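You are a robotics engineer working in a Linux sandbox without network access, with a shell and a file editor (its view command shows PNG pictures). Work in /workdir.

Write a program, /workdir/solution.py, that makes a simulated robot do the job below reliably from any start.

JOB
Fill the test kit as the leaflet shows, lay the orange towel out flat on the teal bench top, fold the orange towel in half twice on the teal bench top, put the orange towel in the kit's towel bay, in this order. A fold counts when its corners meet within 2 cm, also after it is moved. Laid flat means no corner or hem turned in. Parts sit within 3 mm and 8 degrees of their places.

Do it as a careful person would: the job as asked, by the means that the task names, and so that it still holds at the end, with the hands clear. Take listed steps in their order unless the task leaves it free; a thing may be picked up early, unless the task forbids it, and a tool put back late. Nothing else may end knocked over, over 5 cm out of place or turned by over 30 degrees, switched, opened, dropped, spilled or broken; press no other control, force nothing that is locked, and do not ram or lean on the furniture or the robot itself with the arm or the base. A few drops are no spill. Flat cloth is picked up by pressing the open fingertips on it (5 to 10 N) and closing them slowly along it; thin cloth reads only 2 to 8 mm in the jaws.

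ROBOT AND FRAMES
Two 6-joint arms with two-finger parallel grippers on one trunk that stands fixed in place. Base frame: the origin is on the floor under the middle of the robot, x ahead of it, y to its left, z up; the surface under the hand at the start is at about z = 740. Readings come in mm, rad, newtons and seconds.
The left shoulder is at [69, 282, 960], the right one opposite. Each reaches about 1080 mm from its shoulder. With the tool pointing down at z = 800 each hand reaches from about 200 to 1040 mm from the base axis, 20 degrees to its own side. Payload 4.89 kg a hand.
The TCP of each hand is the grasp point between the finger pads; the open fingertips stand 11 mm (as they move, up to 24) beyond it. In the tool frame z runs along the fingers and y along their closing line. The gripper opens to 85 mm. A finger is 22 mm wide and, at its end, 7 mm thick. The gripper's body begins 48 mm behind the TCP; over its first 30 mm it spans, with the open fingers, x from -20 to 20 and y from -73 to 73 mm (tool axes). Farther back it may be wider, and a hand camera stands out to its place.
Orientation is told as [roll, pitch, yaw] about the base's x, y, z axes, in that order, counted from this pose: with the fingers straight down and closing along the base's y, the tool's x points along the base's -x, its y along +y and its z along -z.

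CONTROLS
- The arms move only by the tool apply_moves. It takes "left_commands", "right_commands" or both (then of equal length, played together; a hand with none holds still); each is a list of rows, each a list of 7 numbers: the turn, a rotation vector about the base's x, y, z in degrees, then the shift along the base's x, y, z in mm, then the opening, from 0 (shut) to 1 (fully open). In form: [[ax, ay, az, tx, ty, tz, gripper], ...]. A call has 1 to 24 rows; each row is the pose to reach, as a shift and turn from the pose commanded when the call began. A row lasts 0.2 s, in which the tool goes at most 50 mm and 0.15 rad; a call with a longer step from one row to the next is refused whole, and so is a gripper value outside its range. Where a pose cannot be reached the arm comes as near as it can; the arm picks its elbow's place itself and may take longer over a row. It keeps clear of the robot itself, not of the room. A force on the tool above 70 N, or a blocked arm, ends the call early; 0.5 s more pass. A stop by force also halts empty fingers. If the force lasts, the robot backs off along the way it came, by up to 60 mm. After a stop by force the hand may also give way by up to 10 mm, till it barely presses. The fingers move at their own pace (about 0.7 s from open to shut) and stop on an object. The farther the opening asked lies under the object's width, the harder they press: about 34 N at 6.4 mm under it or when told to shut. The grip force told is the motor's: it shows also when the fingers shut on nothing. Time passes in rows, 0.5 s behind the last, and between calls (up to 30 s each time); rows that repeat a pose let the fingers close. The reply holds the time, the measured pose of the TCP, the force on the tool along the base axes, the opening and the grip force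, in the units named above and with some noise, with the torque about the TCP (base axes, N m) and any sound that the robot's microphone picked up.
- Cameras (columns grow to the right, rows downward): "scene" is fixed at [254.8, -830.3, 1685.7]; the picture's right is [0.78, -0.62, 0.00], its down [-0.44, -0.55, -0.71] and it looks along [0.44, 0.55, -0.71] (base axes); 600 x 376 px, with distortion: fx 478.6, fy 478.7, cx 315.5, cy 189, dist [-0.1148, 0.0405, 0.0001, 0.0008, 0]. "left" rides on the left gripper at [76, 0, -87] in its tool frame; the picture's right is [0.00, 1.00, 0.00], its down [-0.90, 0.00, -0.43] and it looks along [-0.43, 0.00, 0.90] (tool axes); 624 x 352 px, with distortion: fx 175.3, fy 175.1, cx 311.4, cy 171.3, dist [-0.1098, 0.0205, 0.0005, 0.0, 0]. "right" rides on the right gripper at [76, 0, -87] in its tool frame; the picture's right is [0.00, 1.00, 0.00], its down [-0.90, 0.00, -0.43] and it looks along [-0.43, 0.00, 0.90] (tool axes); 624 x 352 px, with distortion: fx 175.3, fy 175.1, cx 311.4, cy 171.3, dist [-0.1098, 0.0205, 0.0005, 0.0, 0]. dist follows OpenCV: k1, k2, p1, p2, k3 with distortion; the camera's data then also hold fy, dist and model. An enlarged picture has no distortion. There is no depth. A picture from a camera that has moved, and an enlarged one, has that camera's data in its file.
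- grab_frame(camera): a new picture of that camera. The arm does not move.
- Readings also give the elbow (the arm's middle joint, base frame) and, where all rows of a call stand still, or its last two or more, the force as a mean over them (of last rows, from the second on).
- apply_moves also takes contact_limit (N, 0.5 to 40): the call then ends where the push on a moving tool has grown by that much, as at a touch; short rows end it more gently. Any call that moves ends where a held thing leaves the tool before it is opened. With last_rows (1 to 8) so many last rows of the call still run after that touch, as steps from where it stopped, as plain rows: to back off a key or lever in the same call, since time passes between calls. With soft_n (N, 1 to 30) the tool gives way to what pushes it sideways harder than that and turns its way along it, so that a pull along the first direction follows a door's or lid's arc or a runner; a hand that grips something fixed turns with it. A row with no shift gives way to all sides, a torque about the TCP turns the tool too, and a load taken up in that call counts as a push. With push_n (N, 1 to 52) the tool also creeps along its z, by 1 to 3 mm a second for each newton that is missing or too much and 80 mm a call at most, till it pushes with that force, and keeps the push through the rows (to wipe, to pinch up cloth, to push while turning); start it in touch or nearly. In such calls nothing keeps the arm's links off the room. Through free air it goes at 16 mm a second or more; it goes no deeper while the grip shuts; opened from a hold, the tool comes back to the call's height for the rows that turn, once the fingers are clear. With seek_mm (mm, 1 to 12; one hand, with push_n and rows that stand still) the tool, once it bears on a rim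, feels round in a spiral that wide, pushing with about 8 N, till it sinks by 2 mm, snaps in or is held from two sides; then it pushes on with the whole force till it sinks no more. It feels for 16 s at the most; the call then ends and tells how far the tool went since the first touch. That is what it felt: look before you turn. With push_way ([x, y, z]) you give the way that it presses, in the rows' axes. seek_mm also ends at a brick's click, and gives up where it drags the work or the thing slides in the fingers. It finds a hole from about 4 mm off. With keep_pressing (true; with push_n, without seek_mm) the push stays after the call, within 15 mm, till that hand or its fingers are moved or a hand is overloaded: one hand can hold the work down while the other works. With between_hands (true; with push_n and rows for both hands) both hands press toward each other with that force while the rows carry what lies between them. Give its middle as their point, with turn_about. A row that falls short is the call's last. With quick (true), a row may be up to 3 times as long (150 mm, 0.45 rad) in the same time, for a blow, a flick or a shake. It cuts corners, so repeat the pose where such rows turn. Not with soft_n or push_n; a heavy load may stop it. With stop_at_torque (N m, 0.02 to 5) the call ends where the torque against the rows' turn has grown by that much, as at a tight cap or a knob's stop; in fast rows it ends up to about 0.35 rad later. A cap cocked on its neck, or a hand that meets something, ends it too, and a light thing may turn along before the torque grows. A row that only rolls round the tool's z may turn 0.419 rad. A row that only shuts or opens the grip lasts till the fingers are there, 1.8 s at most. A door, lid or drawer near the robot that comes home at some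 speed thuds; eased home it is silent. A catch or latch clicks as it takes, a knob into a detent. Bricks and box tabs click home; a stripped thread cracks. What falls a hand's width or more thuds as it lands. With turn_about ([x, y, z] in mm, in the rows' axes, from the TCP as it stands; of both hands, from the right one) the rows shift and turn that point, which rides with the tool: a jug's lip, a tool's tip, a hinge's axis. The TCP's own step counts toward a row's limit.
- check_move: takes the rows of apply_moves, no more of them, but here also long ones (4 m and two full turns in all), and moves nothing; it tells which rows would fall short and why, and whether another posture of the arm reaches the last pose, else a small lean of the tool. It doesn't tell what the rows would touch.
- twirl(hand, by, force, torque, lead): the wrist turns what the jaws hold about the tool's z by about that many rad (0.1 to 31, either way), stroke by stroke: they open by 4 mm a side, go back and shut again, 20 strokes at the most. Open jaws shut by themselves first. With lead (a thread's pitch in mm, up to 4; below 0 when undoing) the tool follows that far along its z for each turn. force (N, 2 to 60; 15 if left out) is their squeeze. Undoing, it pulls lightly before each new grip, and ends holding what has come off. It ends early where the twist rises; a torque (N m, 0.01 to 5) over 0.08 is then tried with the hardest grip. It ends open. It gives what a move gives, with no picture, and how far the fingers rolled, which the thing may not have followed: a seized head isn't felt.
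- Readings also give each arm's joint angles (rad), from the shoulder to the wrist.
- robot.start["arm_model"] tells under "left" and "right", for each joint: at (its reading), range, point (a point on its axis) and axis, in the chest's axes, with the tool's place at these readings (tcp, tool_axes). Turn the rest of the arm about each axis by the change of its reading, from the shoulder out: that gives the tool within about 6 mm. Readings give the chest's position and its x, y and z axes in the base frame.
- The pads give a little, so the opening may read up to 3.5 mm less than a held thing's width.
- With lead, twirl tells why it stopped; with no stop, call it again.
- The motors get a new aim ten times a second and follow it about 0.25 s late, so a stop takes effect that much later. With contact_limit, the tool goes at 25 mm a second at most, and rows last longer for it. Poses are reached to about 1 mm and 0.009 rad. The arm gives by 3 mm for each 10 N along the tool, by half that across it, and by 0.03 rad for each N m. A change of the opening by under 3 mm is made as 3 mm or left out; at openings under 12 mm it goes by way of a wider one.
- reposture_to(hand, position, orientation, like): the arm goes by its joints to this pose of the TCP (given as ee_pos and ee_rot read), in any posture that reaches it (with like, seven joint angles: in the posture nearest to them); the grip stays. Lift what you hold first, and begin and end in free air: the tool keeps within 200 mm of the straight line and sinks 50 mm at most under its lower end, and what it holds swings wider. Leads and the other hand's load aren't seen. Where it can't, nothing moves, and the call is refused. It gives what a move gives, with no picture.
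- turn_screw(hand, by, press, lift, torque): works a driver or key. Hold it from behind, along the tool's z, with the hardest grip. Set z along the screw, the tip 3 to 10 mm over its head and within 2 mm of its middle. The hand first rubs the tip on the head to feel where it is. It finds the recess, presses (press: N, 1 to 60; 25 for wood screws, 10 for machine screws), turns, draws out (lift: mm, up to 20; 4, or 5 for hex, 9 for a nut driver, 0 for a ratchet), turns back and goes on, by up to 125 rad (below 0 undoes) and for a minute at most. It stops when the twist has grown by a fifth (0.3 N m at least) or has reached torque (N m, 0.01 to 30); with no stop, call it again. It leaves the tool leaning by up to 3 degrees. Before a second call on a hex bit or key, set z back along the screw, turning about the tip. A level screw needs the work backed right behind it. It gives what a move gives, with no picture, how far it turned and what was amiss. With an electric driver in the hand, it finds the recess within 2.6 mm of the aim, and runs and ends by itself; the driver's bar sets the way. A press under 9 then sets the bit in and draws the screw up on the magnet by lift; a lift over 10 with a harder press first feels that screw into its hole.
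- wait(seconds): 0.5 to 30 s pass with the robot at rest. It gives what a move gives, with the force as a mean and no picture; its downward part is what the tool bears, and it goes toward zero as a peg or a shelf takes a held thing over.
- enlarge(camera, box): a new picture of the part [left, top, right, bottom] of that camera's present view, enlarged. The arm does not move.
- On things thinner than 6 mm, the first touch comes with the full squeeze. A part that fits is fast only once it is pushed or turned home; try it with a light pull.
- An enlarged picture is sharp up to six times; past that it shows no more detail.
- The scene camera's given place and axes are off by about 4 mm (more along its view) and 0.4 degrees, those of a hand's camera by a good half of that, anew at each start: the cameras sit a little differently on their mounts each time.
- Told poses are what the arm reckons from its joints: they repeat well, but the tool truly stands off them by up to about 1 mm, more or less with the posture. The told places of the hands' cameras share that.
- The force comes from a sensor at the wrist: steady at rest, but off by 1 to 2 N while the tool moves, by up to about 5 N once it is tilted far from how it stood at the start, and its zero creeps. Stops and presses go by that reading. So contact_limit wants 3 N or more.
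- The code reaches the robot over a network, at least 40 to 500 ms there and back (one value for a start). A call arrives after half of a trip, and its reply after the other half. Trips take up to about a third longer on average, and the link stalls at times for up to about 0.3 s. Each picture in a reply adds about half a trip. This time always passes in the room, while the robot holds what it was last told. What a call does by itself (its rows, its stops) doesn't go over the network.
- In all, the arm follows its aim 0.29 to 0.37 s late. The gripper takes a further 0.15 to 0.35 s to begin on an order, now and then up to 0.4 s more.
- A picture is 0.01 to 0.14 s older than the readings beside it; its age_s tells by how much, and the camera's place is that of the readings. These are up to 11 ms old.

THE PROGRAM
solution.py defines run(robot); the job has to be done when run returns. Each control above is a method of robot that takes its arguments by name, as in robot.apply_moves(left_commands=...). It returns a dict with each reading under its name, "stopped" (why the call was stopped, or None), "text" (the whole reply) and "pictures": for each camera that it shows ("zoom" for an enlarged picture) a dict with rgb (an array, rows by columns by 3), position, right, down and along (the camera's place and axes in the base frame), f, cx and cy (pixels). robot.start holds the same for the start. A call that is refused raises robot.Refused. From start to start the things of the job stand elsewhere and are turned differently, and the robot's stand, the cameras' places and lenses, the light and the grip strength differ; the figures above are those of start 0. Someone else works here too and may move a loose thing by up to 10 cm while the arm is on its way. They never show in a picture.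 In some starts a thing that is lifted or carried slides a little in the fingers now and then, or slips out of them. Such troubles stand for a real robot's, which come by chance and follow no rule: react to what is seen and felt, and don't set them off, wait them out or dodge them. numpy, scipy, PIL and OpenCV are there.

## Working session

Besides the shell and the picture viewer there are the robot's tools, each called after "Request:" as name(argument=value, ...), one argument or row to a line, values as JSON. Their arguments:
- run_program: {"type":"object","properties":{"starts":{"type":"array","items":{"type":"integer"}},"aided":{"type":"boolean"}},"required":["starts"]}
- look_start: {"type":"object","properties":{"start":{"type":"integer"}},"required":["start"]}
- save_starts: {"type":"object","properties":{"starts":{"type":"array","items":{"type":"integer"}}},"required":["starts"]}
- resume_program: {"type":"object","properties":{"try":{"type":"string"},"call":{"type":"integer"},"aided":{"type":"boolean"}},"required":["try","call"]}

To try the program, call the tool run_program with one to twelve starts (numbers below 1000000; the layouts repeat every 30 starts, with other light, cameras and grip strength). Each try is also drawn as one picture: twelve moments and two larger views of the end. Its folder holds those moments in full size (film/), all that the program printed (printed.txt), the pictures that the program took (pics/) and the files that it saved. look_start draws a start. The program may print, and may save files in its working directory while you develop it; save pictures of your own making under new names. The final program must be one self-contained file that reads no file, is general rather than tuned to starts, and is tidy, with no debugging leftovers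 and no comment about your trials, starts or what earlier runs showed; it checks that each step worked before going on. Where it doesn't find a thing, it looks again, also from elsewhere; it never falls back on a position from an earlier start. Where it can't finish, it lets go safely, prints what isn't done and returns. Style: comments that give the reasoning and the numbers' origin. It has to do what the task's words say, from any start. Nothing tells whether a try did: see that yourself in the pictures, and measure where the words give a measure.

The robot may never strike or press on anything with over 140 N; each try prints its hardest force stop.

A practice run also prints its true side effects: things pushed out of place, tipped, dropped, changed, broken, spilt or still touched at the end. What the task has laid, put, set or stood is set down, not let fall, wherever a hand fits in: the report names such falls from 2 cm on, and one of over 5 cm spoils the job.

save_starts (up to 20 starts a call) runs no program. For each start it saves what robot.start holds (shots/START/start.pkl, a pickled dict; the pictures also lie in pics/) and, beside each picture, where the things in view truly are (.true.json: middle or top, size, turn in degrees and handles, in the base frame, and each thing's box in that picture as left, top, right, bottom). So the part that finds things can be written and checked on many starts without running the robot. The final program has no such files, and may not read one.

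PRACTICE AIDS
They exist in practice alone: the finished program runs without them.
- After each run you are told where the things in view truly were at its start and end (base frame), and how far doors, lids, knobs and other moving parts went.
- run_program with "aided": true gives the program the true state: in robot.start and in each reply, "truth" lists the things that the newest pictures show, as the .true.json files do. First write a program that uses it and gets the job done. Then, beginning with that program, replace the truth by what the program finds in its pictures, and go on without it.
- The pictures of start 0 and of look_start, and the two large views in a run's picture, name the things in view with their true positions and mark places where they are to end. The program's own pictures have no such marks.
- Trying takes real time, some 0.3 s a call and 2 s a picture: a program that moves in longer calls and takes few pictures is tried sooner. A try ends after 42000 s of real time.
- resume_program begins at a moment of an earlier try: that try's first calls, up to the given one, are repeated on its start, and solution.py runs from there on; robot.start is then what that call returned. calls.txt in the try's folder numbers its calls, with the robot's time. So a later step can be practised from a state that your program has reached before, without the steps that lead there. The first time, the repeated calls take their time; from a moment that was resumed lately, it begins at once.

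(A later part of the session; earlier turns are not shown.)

```bash
cd /workdir && cat src/10_motion.py src/20_vision.py
```

```text
import cv2
import numpy as np
from scipy import ndimage
from scipy.optimize import least_squares
from scipy.spatial.transform import Rotation

HANDS = ("left", "right")
BENCH = 740.0                          # height of the bench top
FULL_OPENING = 85.0
TOOL_DOWN = np.diag([-1.0, 1.0, -1.0])  # tool axes at roll = pitch = yaw = 0
UP = np.array([0.0, 0.0, 1.0])


class Unfinished(Exception):
    """A step could not be brought about; the text says which."""


def facing(yaw=0.0, pitch=0.0, roll=0.0):
    """Tool axes for angles in degrees."""
    return Rotation.from_euler("xyz", [roll, pitch, yaw], degrees=True).as_matrix() @ TOOL_DOWN


def heading(angle):
    return np.array([np.cos(np.radians(angle)), np.sin(np.radians(angle))])


def angle_of(vector):
    return float(np.degrees(np.arctan2(vector[1], vector[0])))


def wrapped(angle, period=360.0):
    return (angle + period / 2) % period - period / 2


def turned(points, angle):
    c, s = heading(angle)
    return np.asarray(points, float) @ np.array([[c, s], [-s, c]])


def unit(vector):
    return vector / max(np.linalg.norm(vector), 1e-9)


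def at(xy, z):
    """Ground-plan points lifted to a height."""
    xy = np.asarray(xy, float)[..., :2]
    return np.concatenate([xy, np.broadcast_to(z, xy.shape[:-1])[..., None]], -1)


def tip_length(opening):
    """How far the fingertips stand beyond the TCP: they swing on 57 mm links, 24 mm out when shut."""
    return np.sqrt(57.15 ** 2 - (opening / 2 - 5) ** 2) - 32.9


class Arms:
    """Moves in absolute poses. A goal is (position, axes, opening in mm); None keeps a value."""

    def __init__(self, robot):
        self.robot = robot
        self.reply = robot.start
        self.aim = {h: (self.position(h), self.axes(h)) for h in HANDS}
        self.opening = {h: 0.0 if self.reply[h + "_grip_force"] > 5 else min(self.width(h), FULL_OPENING)
                        for h in HANDS}

    def position(self, hand):
        return np.array(self.reply[hand + "_ee_pos"], float)

    def axes(self, hand):
        return Rotation.from_euler("xyz", self.reply[hand + "_ee_rot"]).as_matrix() @ TOOL_DOWN

    def yaw(self, hand):
        return angle_of(self.aim[hand][1][:, 1]) - 90.0

    def width(self, hand):
        return self.reply[hand + "_grip_width"]

    def force(self, hand):
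        return np.array(self.reply.get(hand + "_mean force", self.reply[hand + "_force"]), float)

    def move(self, step=48.0, options=None, **goals):
        """Goes through the goals in straight lines, the hands in step. Returns why it stopped, or None."""
        goals = {h: g if isinstance(g, list) else [g] for h, g in goals.items()}
        now = {h: (*self.aim[h], self.opening[h]) for h in goals}
        paths = {h: [] for h in goals}
        for leg in zip(*goals.values()):
            ends = {h: tuple(old if new is None else new for old, new in zip(now[h], goal))
                    for h, goal in zip(goals, leg)}
            shifts = {h: np.asarray(ends[h][0], float) - now[h][0] for h in goals}
            turns = {h: Rotation.from_matrix(ends[h][1] @ now[h][1].T).as_rotvec() for h in goals}
            count = 1
            for h in goals:
                if min(abs(now[h][1][2, 2]), abs(ends[h][1][2, 2])) > 0.7:
                    # The wrist cannot pass through a half turn, so it must turn by way of yaw 0.
                    a, b = (wrapped(angle_of(pose[1][:, 1]) - 90.0) for pose in (now[h], ends[h]))
                    if abs(b - a) > 175 and turns[h][2] * (b - a) < 0:
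                        turns[h] -= 2 * np.pi * unit(turns[h])
                # A row may turn 0.15 rad, or 0.419 rad when it does nothing but roll.
                rolls = not shifts[h].any() and np.linalg.norm(np.cross(turns[h], now[h][1][:, 2])) < 1e-4
                count = max(count, int(np.ceil(np.linalg.norm(shifts[h]) / step)),
                            int(np.ceil(np.linalg.norm(turns[h]) / (0.36 if rolls else 0.145))))
            for h in goals:
                paths[h] += [(now[h][0] + shifts[h] * part,
                              Rotation.from_rotvec(turns[h] * part).as_matrix() @ now[h][1], ends[h][2])
                             for part in np.arange(1, count + 1) / count]
                now[h] = paths[h][-1]
        return self.play(paths, options or {})

    def play(self, paths, options):
        length = len(next(iter(paths.values())))
        for first in range(0, length, 24):
            commands = {}
            for h, path in paths.items():
                position, axes = self.aim[h]
                commands[h + "_commands"] = [
                    [*Rotation.from_matrix(a @ axes.T).as_rotvec(degrees=True).tolist(), *(p - position).tolist(),
                     float(np.clip(opening / FULL_OPENING, 0, 1))] for p, a, opening in path[first:first + 24]]
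            self.reply = self.robot.apply_moves(**commands, **options)
            stopped = self.reply["stopped"]
            for h, path in paths.items():
                position, axes, self.opening[h] = path[first:first + 24][-1]
                # Stops, presses and rows that fall short leave the aim where the tool is.
                miss = np.linalg.norm(self.position(h) - position)
                if stopped or "push_n" in options or miss > 3:
                    position, axes = self.position(h), self.axes(h)
                self.aim[h] = (position, axes)
                if miss > 12 and "push_n" not in options:
                    stopped = stopped or "out of reach"
            if stopped:
                return stopped
        return None

    def grip(self, **openings):
        return self.move(**{h: (None, None, opening) for h, opening in openings.items()})

    def above(self, hand, height):
        """The point at that height straight over the hand, or its own place if that is higher."""
        position = self.aim[hand][0]
        return at(position, max(height, position[2]))


# ---------------------------------------------------------------- cameras

TEAL = np.array([78.0, 130.0, 128.0])   # the bench colour that every picture is balanced to
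WIDE = [112, 0, 512, 226]               # boxes to enlarge: all of the view above the fingers,
MIDDLE = [162, 20, 462, 190]            # the stretch straight under the camera,
CLOSE = [207, 100, 417, 218]            # and the stretch under the fingers


class View:
    """One picture with its geometry. mount is the camera's error: shift (mm) and turn (rad) in its own axes."""

    def __init__(self, picture, mount, gain=1.0):
        self.rgb = np.clip(picture["rgb"] * gain, 0, 255).astype(np.uint8)
        self.told_place = np.array(picture["position"], float)
        self.told_axes = np.array([picture["right"], picture["down"], picture["along"]], float)
        self.focal = picture["f"]
        self.centre = np.array([picture["cx"], picture["cy"]], float)
        self.remount(mount)

    def remount(self, mount):
        self.place = self.told_place + mount[:3] @ self.told_axes
        self.axes = Rotation.from_rotvec(mount[3:]).as_matrix() @ self.told_axes

    def pixels(self, points):
        local = (np.asarray(points, float) - self.place) @ self.axes.T
        return local[..., :2] / np.maximum(local[..., 2:], 1e-3) * self.focal + self.centre

    def rays(self, pixels):
        return at((np.asarray(pixels, float) - self.centre) / self.focal, 1.0) @ self.axes

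    def on_plane(self, pixels, z):
        rays = self.rays(pixels)
        return (self.place + rays * ((z - self.place[2]) / rays[..., 2])[..., None])[..., :2]

    def shows(self, points, margin=2):
        pixels = self.pixels(points)
        return ((pixels > margin) & (pixels < np.array(self.rgb.shape[1::-1]) - 1 - margin)).all(-1)

    def sample(self, field, points):
        pixels = self.pixels(points)
        return ndimage.map_coordinates(field, [pixels[..., 1], pixels[..., 0]], order=1, mode="nearest")


class Plan:
    """A view redrawn to scale on a level plane: columns run along x, rows along y."""

    def __init__(self, view, low, high, z, grain):
        self.low, self.grain, self.z = np.asarray(low, float), grain, z
        grid = at(np.stack(np.meshgrid(np.arange(low[0], high[0], grain), np.arange(low[1], high[1], grain)), -1), z)
        pixels = view.pixels(grid).astype(np.float32)
        self.seen = view.shows(grid, 0)
        self.rgb = cv2.remap(view.rgb, pixels[..., 0], pixels[..., 1], cv2.INTER_LINEAR)

    def point(self, cell):
        return self.low + np.asarray(cell, float) * self.grain

    def cell(self, point):
        return (np.asarray(point, float)[..., :2] - self.low) / self.grain

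    def disc(self, diameter):
        size = int(diameter / self.grain) | 1
        return cv2.getStructuringElement(cv2.MORPH_ELLIPSE, (size, size))

    def sample(self, field, points):
        cells = self.cell(points)
        return ndimage.map_coordinates(field, [cells[..., 1], cells[..., 0]], order=1, mode="nearest")


# Hue (OpenCV's 0..180), least saturation and least brightness. Measured hues: orange 11, brass 21,
# yellow 28, teal 90; the limits lie half way between neighbours.
COLOURS = {"teal": (76, 104, 58, 25), "orange": (3, 16, 95, 35), "brass": (17, 24, 75, 60),
           "yellow": (25, 37, 100, 100)}


def coloured(rgb, name):
    low, high, saturation, brightness = COLOURS[name]
    return cv2.inRange(cv2.cvtColor(rgb, cv2.COLOR_RGB2HSV), (low, saturation, brightness), (high, 255, 255)) // 255


def warmth(rgb):
    """Red minus blue: high on brass, yellow and orange, about zero on grey, negative on the bench."""
    return rgb[..., 0].astype(np.float32) - rgb[..., 2]


def whiteness(rgb):
    return rgb.min(-1).astype(np.float32)


def circle(radius, count=48):
    return radius * heading(np.arange(count) * 360.0 / count).T


def rim_pixels(view, field, centre, radius, z, span):
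    """Where the field rises most steeply, going outward across an expected circle."""
    radii = radius + np.linspace(-span, span, 41)
    points = at(centre + circle(1.0)[:, None] * radii[:, None], z)
    points = points[view.shows(points).all(1)]
    slope = ndimage.gaussian_filter1d(view.sample(field, points), max(1.0, 8.0 / span), axis=1, order=1)
    return view.pixels(points[np.arange(len(points)), slope.argmax(1)])


def fit_circle(view, field, centre, radius, z, spans, keep=None):
    """Centre of a level circle of known size, and the share of its rim that agrees."""
    share = 0.0
    for span in spans:
        points = view.on_plane(rim_pixels(view, field, centre, radius, z, span), z)
        if keep is not None:
            points = points[keep(points - centre)]
        if len(points) < 12:
            return centre, 0.0
        fit = least_squares(lambda c: np.linalg.norm(points - c, axis=1) - radius, centre, loss="cauchy", f_scale=0.4)
        centre, share = fit.x, float(np.mean(np.abs(fit.fun) < 0.8))
    return centre, share


class Eyes:
    """The hand cameras, each with its own colour balance and mount error."""

    def __init__(self, robot):
        self.robot = robot
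        self.mount = {h: np.zeros(6) for h in HANDS}
        self.gain = {h: np.ones(3) for h in HANDS}

    def look(self, hand, box):
        picture = self.robot.enlarge(camera=hand, box=box)["pictures"]["zoom"]
        bench = picture["rgb"][coloured(picture["rgb"], "teal") > 0]
        if len(bench) > 0.25 * picture["rgb"][..., 0].size:
            self.gain[hand] = TEAL / np.median(bench[::7], axis=0)
        return View(picture, self.mount[hand], self.gain[hand])
```

```bash
cd /workdir && cat src/50_towel_vision.py src/60_towel.py
```

```text
# ---------------------------------------------------------------- seeing the towel

SIDE = 280.0     # of the square towel
PINCH = 46.0     # the fingers' opening as they are set on the cloth


class Tip:
    """A corner of the outline. sides point away from it; blunt is how far the cloth stays short of it."""

    def __init__(self, place, sides, blunt, index):
        self.place, self.sides, self.blunt, self.index = place, sides, blunt, index
        self.angle = abs(wrapped(angle_of(sides[0]) - angle_of(sides[1])))
        self.inward = unit(sides[0] + sides[1])


def fit_line(points):
    """A point on the best line and its direction, from the first points toward the last."""
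    middle = points.mean(0)
    direction = np.linalg.svd(points - middle)[2][0]
    return middle, direction * np.sign(direction @ (points[-1] - points[0]))


def cross(a, b):
    return a[..., 0] * b[..., 1] - a[..., 1] * b[..., 0]


def meet(first, second):
    (p, u), (q, v) = first, second
    return p + u * cross(q - p, v) / cross(u, v)


class Shape:
    """The towel's outline from above, with a point for each mm of its length."""

    def __init__(self, plan, mask):
        self.plan, self.mask = plan, mask
        self.area = mask.sum() * plan.grain ** 2
        self.middle = plan.point(np.argwhere(mask).mean(0)[::-1])
        self.whole = bool(plan.seen[cv2.dilate(mask, plan.disc(7)) > 0].all())
        ring = plan.point(max(cv2.findContours(mask, cv2.RETR_EXTERNAL, cv2.CHAIN_APPROX_NONE)[0], key=len)[:, 0])
        ring = ndimage.gaussian_filter1d(ring, 1.0, axis=0, mode="wrap")
        run = np.concatenate([[0], np.cumsum(np.linalg.norm(np.diff(ring, axis=0), axis=1))])
        self.outline = np.stack([np.interp(np.arange(run[-1]), run, ring[:, k]) for k in (0, 1)], -1)
        self.tips = self.find_tips()

    def along(self, index, steps):
        return self.outline[(index + np.asarray(steps)) % len(self.outline)]

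    def find_tips(self):
        back, ahead = (np.roll(self.outline, steps, 0) - self.outline for steps in (14, -14))
        bend = 180 - np.degrees(np.arctan2(cross(back, ahead), (back * ahead).sum(1))) % 360
        tips = []
        for index in np.flatnonzero((bend > 35) & (bend == ndimage.maximum_filter1d(bend, 25, mode="wrap"))):
            lines = [fit_line(self.along(index, way * np.arange(5, 24))) for way in (-1, 1)]
            sharp = abs(cross(lines[0][1], lines[1][1])) > 0.3
            place = meet(*lines) if sharp else self.outline[index]
            blunt = np.linalg.norm(self.along(index, np.arange(-8, 9)) - place, axis=1).min()
            tips.append(Tip(place if blunt < 6 else self.outline[index], [u for _, u in lines], blunt, index))
        return tips

    def seat(self, point, closing, reach, breadth=10.0):
        """The place nearest to the point where both fingertips stand on the cloth."""
        size = int(np.hypot(reach, breadth) / self.plan.grain) + 1
        offsets = np.stack(np.meshgrid(*[np.arange(-size, size + 1) * self.plan.grain] * 2), -1)
        footprint = (np.abs(offsets @ closing) <= reach) & (np.abs(cross(offsets, closing)) <= breadth)
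        places = self.plan.point(np.argwhere(cv2.erode(self.mask, footprint.astype(np.uint8)))[:, ::-1])
        return places[np.linalg.norm(places - point, axis=1).argmin()] if len(places) else self.middle

    def box(self):
        """The corners of the least rectangle round the outline."""
        return cv2.boxPoints(cv2.minAreaRect(self.outline.astype(np.float32))).astype(float)


def find_towel(view, z=BENCH + 2):
    """The largest orange patch in the view, or None."""
    plan = Plan(view, view.place[:2] - 520, view.place[:2] + 520, z, 1.0)
    red, green = plan.rgb[..., 0].astype(np.float32), plan.rgb[..., 1]
    # This ratio is 0.1 where a pixel is half bench and half towel, and holds in shadows and sheen too.
    mask = ((red - green > 0.1 * (red + green) + 2) & plan.seen).astype(np.uint8)
    count, labels = cv2.connectedComponents(cv2.morphologyEx(mask, cv2.MORPH_OPEN, plan.disc(3)))
    orange = np.bincount(labels[coloured(plan.rgb, "orange") > 0], minlength=count + 1)
    orange[0] = 0
    return Shape(plan, filled(labels == orange.argmax())) if orange.max() > 2500 else None


# ---------------------------------------------------------------- spreading and folding the towel

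TIPS_DOWN = BENCH + tip_length(0)   # the TCP's height when the shut fingertips touch the bench
SIDES = {"left": 1.0, "right": -1.0}
PUSH = 8


def spare_reach(hand, point):
    """How much farther out the arm could hold the tool upright: it swings about x = 60, y = +-420, its two long
    links measure 813 mm together, and the wrist adds 100 mm along the arm and 127 across."""
    most = np.hypot(np.sqrt(813.0 ** 2 - (point[2] - 718.0) ** 2) + 100.0, 127.0)
    return most - np.hypot(point[0] - 60.0, point[1] - 420.0 * SIDES[hand])


class Towel:
    def __init__(self, arms, eyes, kit):
        self.arms, self.eyes, self.kit = arms, eyes, kit
        self.front = kit.case.origin[0] - 126
        self.lane = max(kit.case.origin[1] + 430, 0)
        self.last_seen = kit.case.origin + (50, 565)

    def parked(self, hand, beside):
        side = SIDES[hand]
        return np.array([450, side * max(side * beside + 330, 330), 1050])

    def observe(self):
        for _ in range(3):
            post = at(self.last_seen + (15, 0), 1080)
            hand = max(HANDS, key=lambda h: spare_reach(h, post))
            self.arms.move(**{h: [(self.arms.above(h, 860), None, None),
                                  (post if h == hand else self.parked(h, post[1]), facing(), FULL_OPENING)]
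                              for h in HANDS})
            shape = find_towel(self.eyes.look(hand, WIDE))
            if shape is None:
                raise Unfinished("the towel is not to be seen")
            self.last_seen = shape.middle
            if shape.whole:
                break
        return shape

    def hover(self, places, yaws, opening):
        goals = {h: (at(places[h], TIPS_DOWN + 90), facing(yaws[h]), opening) for h in places}
        for h in set(HANDS) - set(places):
            goals[h] = (self.parked(h, next(iter(places.values()))[1]), facing(), None)
        return not self.arms.move(**goals)

    def pinch(self, places, opening, shifts=None):
        z = TIPS_DOWN + 7
        self.arms.move(**{h: (at(p, z), None, None) for h, p in places.items()})
        parts = [0, *np.linspace(0, 1, 7)[1:]]
        self.arms.move(options={"push_n": PUSH}, **{
            h: [(at(p + (shifts[h] * part if shifts else 0), z), None, opening * (1 - part)) for part in parts]
            for h, p in places.items()})
        self.arms.move(step=12, **{h: (self.arms.above(h, TIPS_DOWN + 22), None, 0) for h in places})
        if self.holding(places):
            return True
        self.let_go(places, opening)
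        return False

    def holding(self, hands):
        return all(self.arms.width(h) > 0.5 for h in hands)

    def let_go(self, hands, opening, sweep=None):
        self.arms.grip(**{h: opening for h in hands})
        legs = {h: [] for h in hands}
        for h in hands:
            place = self.arms.aim[h][0]
            if sweep is not None:
                place = place + at(sweep, 3.0)
                legs[h].append((place, None, None))
            legs[h].append((at(place, TIPS_DOWN + 75), None, None))
        self.arms.move(step=20, **legs)

    def follow(self, stations, **settings):
        return self.arms.move(**{h: [station[h] for station in stations] for h in stations[0]}, **settings)

    def spread(self, shape, first, second, opening):
        options = []
        for points in ((first, second), (second, first)):
            turn = wrapped(angle_of(points[0] - points[1]) - 90)
            places = {h: shape.seat(p, heading(turn), opening / 2 + 6) for h, p in zip(HANDS, points)}
            room = min(spare_reach(h, at(p, TIPS_DOWN + 120)) for h, p in places.items())
            if abs(turn) < 112 and room > 10:
                options.append((min(room, 80) - abs(turn), turn, places))
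        if not options:
            return False
        _, turn, places = max(options, key=lambda option: option[0])
        # The cameras point outward, but never toward the leaflet.
        offsets = {h: 90 * side if abs(turn - 90 * side) > 135 else -90 * side for h, side in SIDES.items()}

        def abreast(middle, span, height, turn=0.0):
            return {h: (at(middle + side * span / 2 * heading(90 + turn), TIPS_DOWN + height),
                        facing(turn + offsets[h]), None) for h, side in SIDES.items()}

        middle, span = (places["left"] + places["right"]) / 2, np.linalg.norm(places["left"] - places["right"])
        way = 1.0 if (middle - shape.middle) @ heading(turn) > -20 else -1.0
        if not self.hover(places, {h: turn + offsets[h] for h in HANDS}, opening):
            return False
        if not self.pinch(places, opening):
            return True
        start = np.array([self.front + (175 - 165 * way), self.lane])
        lifted = middle + (start - middle) * 0.2
        self.follow([abreast(lifted + (start - lifted) * part, span - 8, 130 + 160 * min(1.5 * part, 1), turn * (1 - part))
                     for part in (0, 0.33, 0.67, 1)])
        if self.holding(HANDS):
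            self.follow([abreast(start, 1.3 * SIDE, 290)], step=4, options={"contact_limit": 3})
            span = np.linalg.norm(self.arms.position("left") - self.arms.position("right"))
        # The wider the span, the less hangs below it: 255 mm from a hem, 200 from the diagonal.
        depth = np.interp(span, [255, 330], [255, 205])
        travel = 300 if way > 0 else 290
        path = [(0, depth + 15), (0.5 * travel, 0.7 * depth), (travel - 25, 25), (travel, 5)]
        self.follow([abreast(start + (way * x, 0), span - 8, z) for x, z in path], step=35)
        self.let_go(HANDS, opening + 8)
        self.last_seen = np.array([self.front + 180, self.lane])
        return True

    def drag(self, shape, point, opening):
        """Brings the towel within reach of both hands, trailing it out to its length."""
        closing = unit(shape.middle - point)
        hand = max(HANDS, key=lambda h: spare_reach(h, at(point, 900)))
        places = {hand: shape.seat(point, closing, opening / 2 + 6)}
        self.hover(places, {hand: wrapped(angle_of(closing) - 90, 180)}, opening)
        if not self.pinch(places, opening):
            return
        x, y = self.front + 170, self.lane
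        path = [(x, y + 330, 350), (x, y + 120, 240), (x, y - 130, 30), (x, y - 160, 5)]
        other = "right" if hand == "left" else "left"
        self.arms.move(**{hand: (at(places[hand], TIPS_DOWN + 220), None, None),
                          other: (self.parked(other, y - 160 * SIDES[hand]), None, None)})
        self.arms.move(step=40, **{hand: [(np.array([x, y, TIPS_DOWN + z]), facing(), None) for x, y, z in path]})
        self.let_go([hand], opening + 8)
        self.last_seen = np.array([x, self.lane])

    def turn_over(self, places, way, travel, shifts):
        """Carries the pinched edge along an arc onto the opposite one."""
        axis = np.array([-way[1], way[0], 0.0])
        starts = {h: (p + shifts[h], self.arms.aim[h][1]) for h, p in places.items()}
        if not self.pinch(places, PINCH, shifts):
            return False
        stations = []
        for part in np.linspace(0, 1, 11)[2:]:
            tilt = Rotation.from_rotvec(axis * np.radians(LEAN) * part).as_matrix()
            stations.append({h: (at(p + way * travel * (1 - np.cos(np.pi * part)) / 2,
                                    BENCH + 9 + 0.42 * travel * np.sin(np.pi * part)) - tilt @ axes[:, 2] * tip_length(0),
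                                 tilt @ axes, None) for h, (p, axes) in starts.items()})
        self.follow(stations, step=30)
        self.eyes.look(list(places)[0], [212, 100, 412, 236])
        self.let_go(places, PINCH if LEAN == 0 else 25, way * SWEEP if SWEEP else None)
        return True

    def first_fold(self, shape):
        corners = shape.box()
        edges = [(corners[k], corners[(k + 1) % 4]) for k in range(4)]
        a, b = sorted(max(edges, key=lambda e: e[0][0] + e[1][0]), key=lambda p: -p[1])
        way = unit(corners.mean(0) - (a + b) / 2)
        length = 2 * np.linalg.norm(corners.mean(0) - (a + b) / 2)
        inset = PINCH / 2 + 10
        turn = angle_of(a - b) - 90
        hem = unit(b - a)
        if ALONG:
            places = {"left": a + hem * inset + way * 16, "right": b - hem * inset + way * 16}
            self.hover(places, {h: turn for h in HANDS}, PINCH)
            return self.turn_over(places, way, length - 50, {h: hem * side * PINCH / 2 for h, side in SIDES.items()})
        places = {"left": a + hem * 18 + way * inset, "right": b - hem * 18 + way * inset}
        self.hover(places, {h: turn - 90 * side for h, side in SIDES.items()}, PINCH)
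        return self.turn_over(places, way, length - 2 * inset - PINCH, {h: way * PINCH / 2 for h in HANDS})

    def second_fold(self, shape):
        corners = shape.box()
        edges = sorted([(corners[k], corners[(k + 1) % 4]) for k in range(4)], key=lambda e: np.linalg.norm(e[0] - e[1]))
        a, b = max(edges[:2], key=lambda e: e[0][1] + e[1][1])
        way = unit(corners.mean(0) - (a + b) / 2)
        length = 2 * np.linalg.norm(corners.mean(0) - (a + b) / 2)
        inset = PINCH / 2 + 14
        places = {"right": (a + b) / 2 + way * inset}
        self.hover(places, {"right": wrapped(angle_of(way) - 90, 180)}, PINCH)
        return self.turn_over(places, way, length - 2 * inset - PINCH, {"right": way * PINCH / 2})

    def stow(self, shape):
        corners = shape.box()
        edges = [(corners[k], corners[(k + 1) % 4]) for k in range(4)]
        a, b = min(edges, key=lambda e: e[0][1] + e[1][1])
        way = unit(corners.mean(0) - (a + b) / 2)
        length = 2 * np.linalg.norm(corners.mean(0) - (a + b) / 2)
        opening = PINCH + 10
        inset = opening / 2 + 16
        places = {"right": (a + b) / 2 + way * inset}
        self.hover(places, {"right": wrapped(angle_of(way) - 90, 180)}, opening)
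        if not self.pinch(places, opening):
            return False
        case = self.kit.case
        end = length / 2 - inset
        depth = length - inset - opening / 2
        self.arms.move(step=30, right=[(at(places["right"] + way * 20, TIPS_DOWN + depth + 70), None, None)])
        self.eyes.look("right", [187, 80, 437, 260])
        path = [(60, depth + 70), (60, depth + 8), (20, depth - 15), (-end + 35, 35), (-end + 20, 12)]
        self.arms.move(step=30, right=[(at(case.point(BAY_MIDDLE + (0, y)), TIPS_DOWN + 4 + z), facing(case.yaw), None)
                                       for y, z in path])
        self.let_go(["right"], opening)
        return True
```

```bash
cd /workdir && cat src/30_kit_vision.py src/40_kit.py
```

```text
# ---------------------------------------------------------------- the kit and its parts

# Heights were felt with the arm, sizes measured in calibrated pictures. The case's frame has its origin in
# the green pocket, with x toward the towel bay.
FOAM = BENCH + 24
POCKET_FLOOR = BENCH + 12
CASE_OUTLINE = ((-93, -108), (235, 108))
FOAM_OUTLINE = ((-88, -103), (39, 103))
BAY_MIDDLE = np.array([135.0, 0.0])

# kind: height, outer radius, width where it is gripped
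PARTS = {"red": (30, 26, 52), "green": (30, 26, 52), "blue": (30, 26, 52),
         "large": (32, 16, 22.5), "medium": (32, 13.5, 18.9), "small": (32, 11, 15.1),
         "coupling": (36, 10, 19.5)}
GAUGES = ("red", "green", "blue")
ADAPTERS = ("large", "medium", "small")

# In the leaflet's order: kind, place in the case, radius of the pocket.
POCKETS = [("red", (0, -68), 26.6), ("green", (0, 0), 26.6), ("blue", (0, 68), 26.6),
           ("large", (-65, -82), 16.7), ("medium", (-65, -15), 14.2), ("small", (-65, 52), 11.75),
           ("coupling", (-65, -48), 9.75), ("coupling", (-65, 18), 9.75), ("coupling", (-65, 84), 9.75)]

DIAL_RADIUS, DIAL_HEIGHT = 21.7, 29.0
NEEDLE_ANGLE = 135.0     # of the resting needle when the dial reads upright from the front of the case
HEXAGON_ANGLE = 90.0     # the leaflet shows the adapters' corners pointing along the row


class Case:
    def __init__(self, origin, yaw):
        self.origin, self.yaw = np.asarray(origin, float), float(yaw)

    def point(self, local):
        return self.origin + turned(local, self.yaw)

    def covers(self, point, margin=0.0):
        local = turned(point - self.origin, -self.yaw)
        return bool((local > np.array(CASE_OUTLINE[0]) - margin).all()
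                    and (local < np.array(CASE_OUTLINE[1]) + margin).all())


def find_case(view):
    """Matches the case's drawing (pale foam with dark pockets, bench all round it) to a view from high up."""
    plan = Plan(view, view.place[:2] - (380, 620), view.place[:2] + (480, 620), FOAM, 3.0)
    hsv = cv2.cvtColor(plan.rgb, cv2.COLOR_RGB2HSV)
    foam = ((hsv[..., 1] < 45) & (hsv[..., 2] > 105) & (hsv[..., 2] < 200)).astype(np.float32)
    teal = np.where(plan.seen, coloured(plan.rgb, "teal"), 0.5).astype(np.float32)
    offsets = np.stack(np.meshgrid(np.arange(-60, 100), np.arange(-80, 80)), -1) * plan.grain

    def within(local, outline, margin=0):
        return ((local > np.array(outline[0]) - margin) & (local < np.array(outline[1]) + margin)).all(-1)

    def contrast(field, plus, minus):
        kernel = (plus / plus.sum() - minus / minus.sum()).astype(np.float32)
        return cv2.filter2D(field, -1, kernel, anchor=(60, 80), borderType=cv2.BORDER_REPLICATE)

    def match(yaw):
        local = turned(offsets, -yaw)
        holes = np.any([np.linalg.norm(local - place, axis=-1) < radius for _, place, radius in POCKETS], axis=0)
        block = within(local, FOAM_OUTLINE)
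        walls = within(local, FOAM_OUTLINE, 7) & ~block
        box = within(local, CASE_OUTLINE)
        score = (contrast(foam, block & ~holes, holes | walls)
                 + contrast(teal, within(local, CASE_OUTLINE, 24) & ~box, box))
        _, best, _, cell = cv2.minMaxLoc(score)
        return best, yaw, cell

    rough = max(match(yaw) for yaw in range(-28, 29, 7))[1]
    score, yaw, cell = max(match(rough + change) for change in (-3, -1.5, 0, 1.5, 3))
    return Case(plan.point(cell), yaw) if score > 0.9 else None


def pocket_rims(view, case, numbers, span):
    field = whiteness(view.rgb)
    return [(n, rim_pixels(view, field, case.point(POCKETS[n][1]), POCKETS[n][2], FOAM, span)) for n in numbers]


def rim_errors(view, case, rims):
    errors = [np.linalg.norm(view.on_plane(pixels, FOAM) - case.point(POCKETS[n][1]), axis=1) - POCKETS[n][2]
              for n, pixels in rims]
    # Blur makes all dark holes look smaller alike.
    pooled = np.concatenate(errors)
    shrink = np.clip(pooled, -1.5, 1.0).mean() if len(pooled) else 0.0
    return [e - shrink for e in errors]


def refine_case(view, case, empty, spans=(6, 2.5)):
    """Fits the case to the rims of its empty pockets; also gives the share of each rim that agrees."""
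    for span in spans:
        rims = pocket_rims(view, case, empty, span)
        before = case.yaw

        def errors(q):
            # With one pocket left the yaw is not observable, so it is held lightly where it was.
            return np.concatenate(rim_errors(view, Case(q[:2], q[2]), rims) + [[0.3 * (q[2] - before)]])

        q = np.array([*case.origin, case.yaw])
        for scale in (span / 3, 0.4):
            q = least_squares(errors, q, loss="cauchy", f_scale=scale).x
        case = Case(q[:2], q[2])
    return case, {n: np.sum(np.abs(e) < 0.8) / 48 for n, e in zip(empty, rim_errors(view, case, rims))}


def fit_mount(views, case):
    """The camera's mount error that makes all views of the empty pockets agree, and the case's place.

    The pockets leave only 0.75 mm a side while the mount is off by several mm. Views from opposite wrist
    angles separate the mount's shift from the case's place, and the pockets' spacing fixes the height.
    """
    everything = range(len(POCKETS))
    rims = [pocket_rims(view, refine_case(view, case, everything, (7, 3))[0], everything, 2.0) for view in views]
    spread = np.array([3, 3, 3, 0.005, 0.005, 0.005])

    def errors(q):
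        found = [0.3 * q[:6]]
        for view, seen in zip(views, rims):
            view.remount(q[:6] * spread)
            # A far view has coarser pixels and counts for less.
            found += [e * 200 / (view.place[2] - FOAM) for e in rim_errors(view, Case(q[6:8], q[8]), seen)]
        return np.concatenate(found)

    fit = least_squares(errors, [0] * 6 + [*case.origin, case.yaw], loss="soft_l1", f_scale=0.4)
    errors(fit.x)
    return fit.x[:6] * spread, Case(fit.x[6:8], fit.x[8]), float(np.median(np.abs(fit.fun)))


class Part:
    """A part standing with its foot at the height base; turn is its needle's or hexagon's angle, if known."""

    def __init__(self, kind, place, base=BENCH, turn=None):
        self.kind, self.place, self.base, self.turn = kind, np.asarray(place, float), base, turn
        self.height, self.radius, self.width = PARTS[kind]


def family(kind):
    """Adapters are told apart for sure only from close by."""
    return "adapter" if kind in ADAPTERS else kind


def adapter_outline(view, part, turn, plan):
    """The adapter's silhouette: a hexagon 12 mm high under a slightly tapering stub."""
    hexagon = part.place + turned(circle(part.radius, 6), turn)
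    stub = [at(part.place + circle(part.width / 2 + grow, 20), part.base + z) for grow, z in ((0.3, 12), (-0.5, 32))]
    mask = np.zeros(plan.seen.shape, np.uint8)
    for solid in ([at(hexagon, part.base), at(hexagon, part.base + 12)], stub):
        cells = plan.cell(view.on_plane(view.pixels(np.vstack(solid)), plan.z))
        cv2.fillConvexPoly(mask, cv2.convexHull(np.round(cells * 16).astype(np.int32)), 1, shift=4)
    return mask


def filled(mask):
    return ndimage.binary_fill_holes(mask).astype(np.uint8)


def spot_parts(view, low, high, base=BENCH):
    """The parts in a stretch of the view, each to within a few mm."""
    plan = Plan(view, low, high, base + 30, 1.0)
    parts = []
    white = ((whiteness(plan.rgb) > 165) & plan.seen).astype(np.float32)
    distance = np.linalg.norm(np.mgrid[-27:28, -27:28], axis=0)
    face, ring = distance < 19, (distance > 23) & (distance < 26)
    dial = cv2.filter2D(white, -1, (face / face.sum() - ring / ring.sum()).astype(np.float32))
    for _ in range(6):
        _, score, _, cell = cv2.minMaxLoc(dial)
        if score < 0.45:
            break
        cv2.circle(dial, cell, 40, 0, -1)
        place = plan.point(cell)
        tint = [np.median(plan.sample(plan.rgb[..., c].astype(float), place + circle(24.5))) for c in range(3)]
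        if np.ptp(tint) > 18 and max(tint) - np.median(tint) > 10:
            parts.append(Part(GAUGES[int(np.argmax(tint))], place, base))

    teal = coloured(plan.rgb, "teal")
    for colour, middle in (("yellow", 28), ("brass", 13)):
        mask = filled(cv2.morphologyEx(coloured(plan.rgb, colour), cv2.MORPH_CLOSE, plan.disc(3)))
        count, labels, stats, centres = cv2.connectedComponentsWithStats(
            cv2.morphologyEx(mask, cv2.MORPH_OPEN, plan.disc(9)))
        for n in range(1, count):
            area = stats[n, cv2.CC_STAT_AREA]
            if not 130 < area < 1700:
                continue
            # The leaflet's drawings and the floor's markings have the same colours, but no bench round them.
            if base == BENCH and plan.sample(teal, plan.point(centres[n]) + circle(26)).mean() < 0.25:
                continue
            place = view.on_plane(view.pixels(at(plan.point(centres[n]), plan.z)), base + middle)
            if colour == "yellow":
                parts.append(Part("coupling", place, base))
            else:
                # Blur thins the mask by about a tenth of its area.
                parts.append(min((Part(kind, place, base) for kind in ADAPTERS),
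                                 key=lambda p: abs(0.9 * adapter_outline(view, p, 0, plan).sum() - area)))
    return parts


def needle_angle(view, place, z):
    redness = view.rgb[..., 0] - view.rgb[..., 1:].mean(-1)
    spokes = at(place + circle(1.0, 180)[:, None] * np.arange(4, 15)[:, None], z)
    tint = ndimage.gaussian_filter1d(view.sample(redness, spokes).mean(1), 1.5, mode="wrap")
    return 2.0 * tint.argmax() if tint.max() - np.median(tint) > 5 else None


def measure_part(view, rough):
    """A part's exact place, size and turn from a close view; None unless it stands there upright."""
    top = rough.base + rough.height
    if rough.kind in GAUGES:
        z = rough.base + DIAL_HEIGHT
        place, share = fit_circle(view, -whiteness(view.rgb), rough.place, DIAL_RADIUS, z, (4, 2))
        return Part(rough.kind, place, rough.base, needle_angle(view, place, z)) if share > 0.6 else None
    if rough.kind == "coupling":
        # Only on the side away from the camera does the cap's top edge stand against the background.
        away = unit(rough.place - view.place[:2])
        place, share = fit_circle(view, -warmth(view.rgb), rough.place, 9.4, top, (6, 2.5),
                                  keep=lambda offsets: offsets @ away > -1)
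        return Part("coupling", place, rough.base) if share > 0.6 else None

    plan = Plan(view, rough.place - 40, rough.place + 40, top, 0.4)
    brass = cv2.morphologyEx((warmth(plan.rgb) > 22).astype(np.uint8), cv2.MORPH_OPEN, plan.disc(1.2))
    count, _, stats, centres = cv2.connectedComponentsWithStats(filled(brass) - brass)
    bores = [(plan.point(centres[n]), np.sqrt(stats[n, cv2.CC_STAT_AREA] / np.pi) * plan.grain)
             for n in range(1, count)]
    bores = [(place, radius) for place, radius in bores if 2 < radius < 7 and np.linalg.norm(place - rough.place) < 12]
    if not bores:
        return None
    place = min(bores, key=lambda bore: np.linalg.norm(bore[0] - rough.place))[0]
    # Other warm things beside it would spoil the match, so only the largest outline's surroundings count.
    near = cv2.dilate(adapter_outline(view, Part("large", place, rough.base), 0, plan), plan.disc(7))
    brass = filled(brass) & near & (1 - coloured(plan.rgb, "orange"))

    def overlap(kind, turn):
        outline = adapter_outline(view, Part(kind, place, rough.base), turn, plan)
        return (outline & brass).sum() / (outline | brass).sum(), kind, turn

    share, kind, turn = max(overlap(kind, turn) for kind in ADAPTERS for turn in range(0, 60, 10))
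    share, kind, turn = max(overlap(kind, turn + change) for change in range(-8, 9, 2))
    return Part(kind, place, rough.base, turn) if share > 0.75 else None


# ---------------------------------------------------------------- filling the kit

CLEAR = 1050.0     # a TCP this high passes over the leaflet (265 mm tall)
OVERLAP = 13.0     # parts are held by this much of their top, so the fingers stay above the case's rim
CAMERA_ARM = 76.0  # the camera rides this far behind the TCP
# Places to search from. From the first the camera takes in most of what the right hand can reach.
LOOKOUTS = [(540, -250, 1130), (450, -420, 1130), (650, -330, 1180), (540, -50, 1130)]


def finger_room(place, yaw, opening, obstacles):
    """Least gap between the two fingers (22 mm wide, 7 thick) and the obstacles, given as (place, radius)."""
    room = 99.0
    for centre, radius in obstacles:
        along, across = np.abs(turned(centre - place, -yaw))
        room = min(room, np.hypot(max(along - 11, 0), max(abs(across - opening / 2 - 3.5) - 3.5, 0)) - radius)
    return room


class Kit:
    """The right hand fills the case, pocket by pocket."""

    def __init__(self, arms, eyes):
        self.arms, self.eyes = arms, eyes
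        self.case = None
        self.loose = []
        self.empty = list(range(len(POCKETS)))

    def go(self, *goals, **settings):
        return self.arms.move(right=list(goals), **settings)

    def look(self, box):
        return self.eyes.look("right", box)

    def rise_to(self, position, opening=None):
        """Up first where the hand is low, so that it never sweeps over the parts or into the leaflet."""
        self.go((self.arms.above("right", 880), None, None), (np.array(position, float), facing(), opening))

    def locate_case(self, opening=FULL_OPENING):
        for lookout in LOOKOUTS:
            self.rise_to(lookout, opening)
            view = self.look(WIDE)
            case = find_case(view)
            if case is not None:
                self.case = refine_case(view, case, self.empty)[0] if len(self.empty) > 2 else case
                return view
        raise Unfinished("the kit's case is not to be seen")

    def calibrate(self):
        for _ in range(3):
            views = [self.locate_case()]
            middle = at(self.case.point((-28, 0)), FOAM + 110)
            self.go((middle, facing(-60), None))
            for yaw in (-90, 90):
                self.go((None, facing(yaw), None))
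                views.append(self.look([152, 50, 472, 230]))
            mount, case, error = fit_mount(views, self.case)
            # The views disagree when the case was moved between them.
            if error < 0.35 and np.abs(mount[:3]).max() < 9:
                self.eyes.mount["right"], self.case = mount, case
                return
        raise Unfinished("the views of the case do not agree")

    def survey(self, wanted):
        """Lists the loose parts, looking from several places until one of the wanted family shows."""
        for offset in ((150, 290), (230, 180), (120, 460), (150, 0)):
            self.rise_to(at(self.case.origin + offset, 1130), FULL_OPENING)
            view = self.look([142, 0, 482, 202] if offset == (150, 290) else WIDE)
            self.loose = [p for p in spot_parts(view, view.place[:2] - (220, 480), view.place[:2] + (320, 480))
                          if not self.case.covers(p.place)]
            if any(family(p.kind) == wanted for p in self.loose):
                return
        raise Unfinished(f"no {wanted} part is to be seen on the bench")

    def neighbours(self, part):
        return [(p.place, p.radius) for p in self.loose if np.linalg.norm(p.place - part.place) > 12]

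    def choose_yaws(self, part, number):
        """Wrist angles for taking the part and for setting it in, such that it ends turned as the leaflet shows."""
        seated = [(self.case.point(place), PARTS[kind][2] / 2) for n, (kind, place, _) in enumerate(POCKETS)
                  if n not in self.empty]
        pocket = self.case.point(POCKETS[number][1])
        yaws = np.arange(-120, 121, 2.0)
        taking = np.array([min(finger_room(part.place, y, part.width + 12, self.neighbours(part)), 8) for y in yaws])
        setting = np.array([min(finger_room(pocket, y, part.width + 7, seated), 5) for y in yaws])
        # Room for the fingers comes first, then the part's turn, then the least turning of the wrist. Beside
        # the leaflet, the gripper's wide side and the camera are kept from pointing at it.
        far = part.place[0] - self.case.origin[0] > 220
        cost = (np.abs(yaws - self.arms.yaw("right")) + 2 * far * np.maximum(np.abs(yaws) - 50, 0) - 150 * taking)
        cost = cost[:, None] - 150 * setting + np.abs(yaws - yaws[:, None]) + 0.3 * np.abs(yaws)
        if part.turn is not None:
            goal, period = (NEEDLE_ANGLE, 360) if part.kind in GAUGES else (HEXAGON_ANGLE, 60)
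            miss = np.abs(wrapped(part.turn + yaws - yaws[:, None] - goal - self.case.yaw, period))
            cost = cost + np.minimum(100 * np.maximum(miss - 1, 0), 900)
        take, put = np.unravel_index(cost.argmin(), cost.shape)
        return yaws[take], yaws[put]

    def approach(self, kind):
        """Hovers over a loose part of that kind and measures it there, since it may have been moved."""
        for _ in range(6):
            if not any(family(p.kind) == family(kind) for p in self.loose):
                self.survey(family(kind))
            rough = min((p for p in self.loose if family(p.kind) == family(kind)),
                        key=lambda p: (p.kind != kind, np.linalg.norm(p.place - self.case.origin)))
            self.go((at(rough.place, BENCH + 105), facing(np.clip(self.arms.yaw("right"), -50, 50)), rough.width + 12))
            view = self.look(CLOSE)
            near = [p for p in spot_parts(view, rough.place - 130, rough.place + 130) if not self.case.covers(p.place)]
            self.loose = near + [p for p in self.loose if p is not rough
                                 and all(np.linalg.norm(p.place - q.place) > 15 for q in near)]
            same = [p for p in near if family(p.kind) == family(kind)]
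            found = min(same, key=lambda p: np.linalg.norm(p.place - rough.place), default=None)
            if found is None:
                self.loose = []
            elif np.linalg.norm(found.place - rough.place) < 25:
                part = measure_part(view, found)
                if part is not None:
                    self.loose[self.loose.index(found)] = part
                    return part
        raise Unfinished(f"no upright {kind} part could be found")

    def take(self, part, yaw):
        """Grips the part and returns the TCP's height over its foot, or None if it was not gripped."""
        hold = part.height - OVERLAP + tip_length(part.width)
        over = at(part.place, part.base + hold + OVERLAP + 9)
        legs = [(None, facing(yaw), None)] if abs(yaw - self.arms.yaw("right")) > 20 else []
        self.go(*legs, (over, facing(yaw), part.width + 12))
        blocked = self.go((at(part.place, part.base + hold), None, None), options={"contact_limit": 5})
        if not blocked:
            self.arms.grip(right=0)
            if abs(self.arms.width("right") - part.width) < 2.5:
                return hold
        self.go((None, None, part.width + 14))
        self.go((self.arms.above("right", part.base + 105), None, None))
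        return None

    def holding(self, part):
        return self.arms.width("right") > part.width - 4

    def aim_at_pocket(self, part, number, yaw, hold):
        """Carries the part to the case and measures the pocket's place there; False if the part is lost."""
        # The seated parts stand up to 48 mm over the bench.
        height = BENCH + 53 + hold
        for _ in range(3):
            # Stopping short of the pocket keeps the part out of the camera's line to it.
            post = self.case.point(POCKETS[number][1]) + heading(yaw) * (POCKETS[number][2] + part.radius + 12)
            self.go((self.arms.above("right", height), None, None), (at(post, height), facing(yaw), None))
            if not self.holding(part):
                return False
            view = self.look([187, 50, 437, 236])
            case, shares = refine_case(view, self.case, self.empty)
            if shares[number] > 0.6:
                self.case = case
                return True
            self.locate_case(opening=None)
        raise Unfinished(f"the pocket for the {part.kind} part is not to be seen")

    def insert(self, part, number, hold):
        """Lowers the held part into its pocket; True if it went down to the pocket's floor."""
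        pocket = self.case.point(POCKETS[number][1])
        self.go((at(pocket, self.arms.aim["right"][0][2]), None, None), (at(pocket, FOAM + hold + 7), None, None))
        if not self.holding(part):
            return False
        # The arm stops up to a millimetre off its aim, more than the pocket allows; the way down makes up for it.
        miss = (self.arms.aim["right"][0] - self.arms.position("right"))[:2]
        self.go((at(pocket + miss, POCKET_FLOOR + hold - 3), None, None), step=4, options={"contact_limit": 4})
        if self.arms.position("right")[2] - hold > POCKET_FLOOR + 5 and self.holding(part):
            self.go(*[(None, None, None)] * 3, options={"push_n": 6, "seek_mm": 4})
        return self.arms.position("right")[2] - hold < POCKET_FLOOR + 5 and self.holding(part)

    def release(self, part, height):
        self.arms.grip(right=part.width + 7)
        self.go((self.arms.above("right", height), None, None))

    def is_seated(self, kind, number):
        """A part left on the foam or on a slant shows its top well off the pocket's middle."""
        view = self.look(CLOSE)
        pocket = self.case.point(POCKETS[number][1])
        part = measure_part(view, Part(kind, pocket, POCKET_FLOOR))
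        return part is not None and np.linalg.norm(part.place - pocket) < 3

    def fill(self):
        self.calibrate()
        for _ in range(len(POCKETS) + 10):
            if not self.empty:
                return
            part = self.approach(POCKETS[self.empty[0]][0])
            number = next((n for n in self.empty if POCKETS[n][0] == part.kind), None)
            if number is None:
                self.loose = []
                continue
            take_yaw, put_yaw = self.choose_yaws(part, number)
            hold = self.take(part, take_yaw)
            if hold is None:
                continue
            self.loose.remove(part)
            if not self.aim_at_pocket(part, number, put_yaw, hold):
                self.go((self.arms.above("right", 880), None, FULL_OPENING))
                self.look(WIDE)
                self.loose = []
                continue
            self.insert(part, number, hold)
            self.release(part, POCKET_FLOOR + 100)
            self.is_seated(part.kind, number)
            self.empty.remove(number)
        raise Unfinished("the kit is not full")
```

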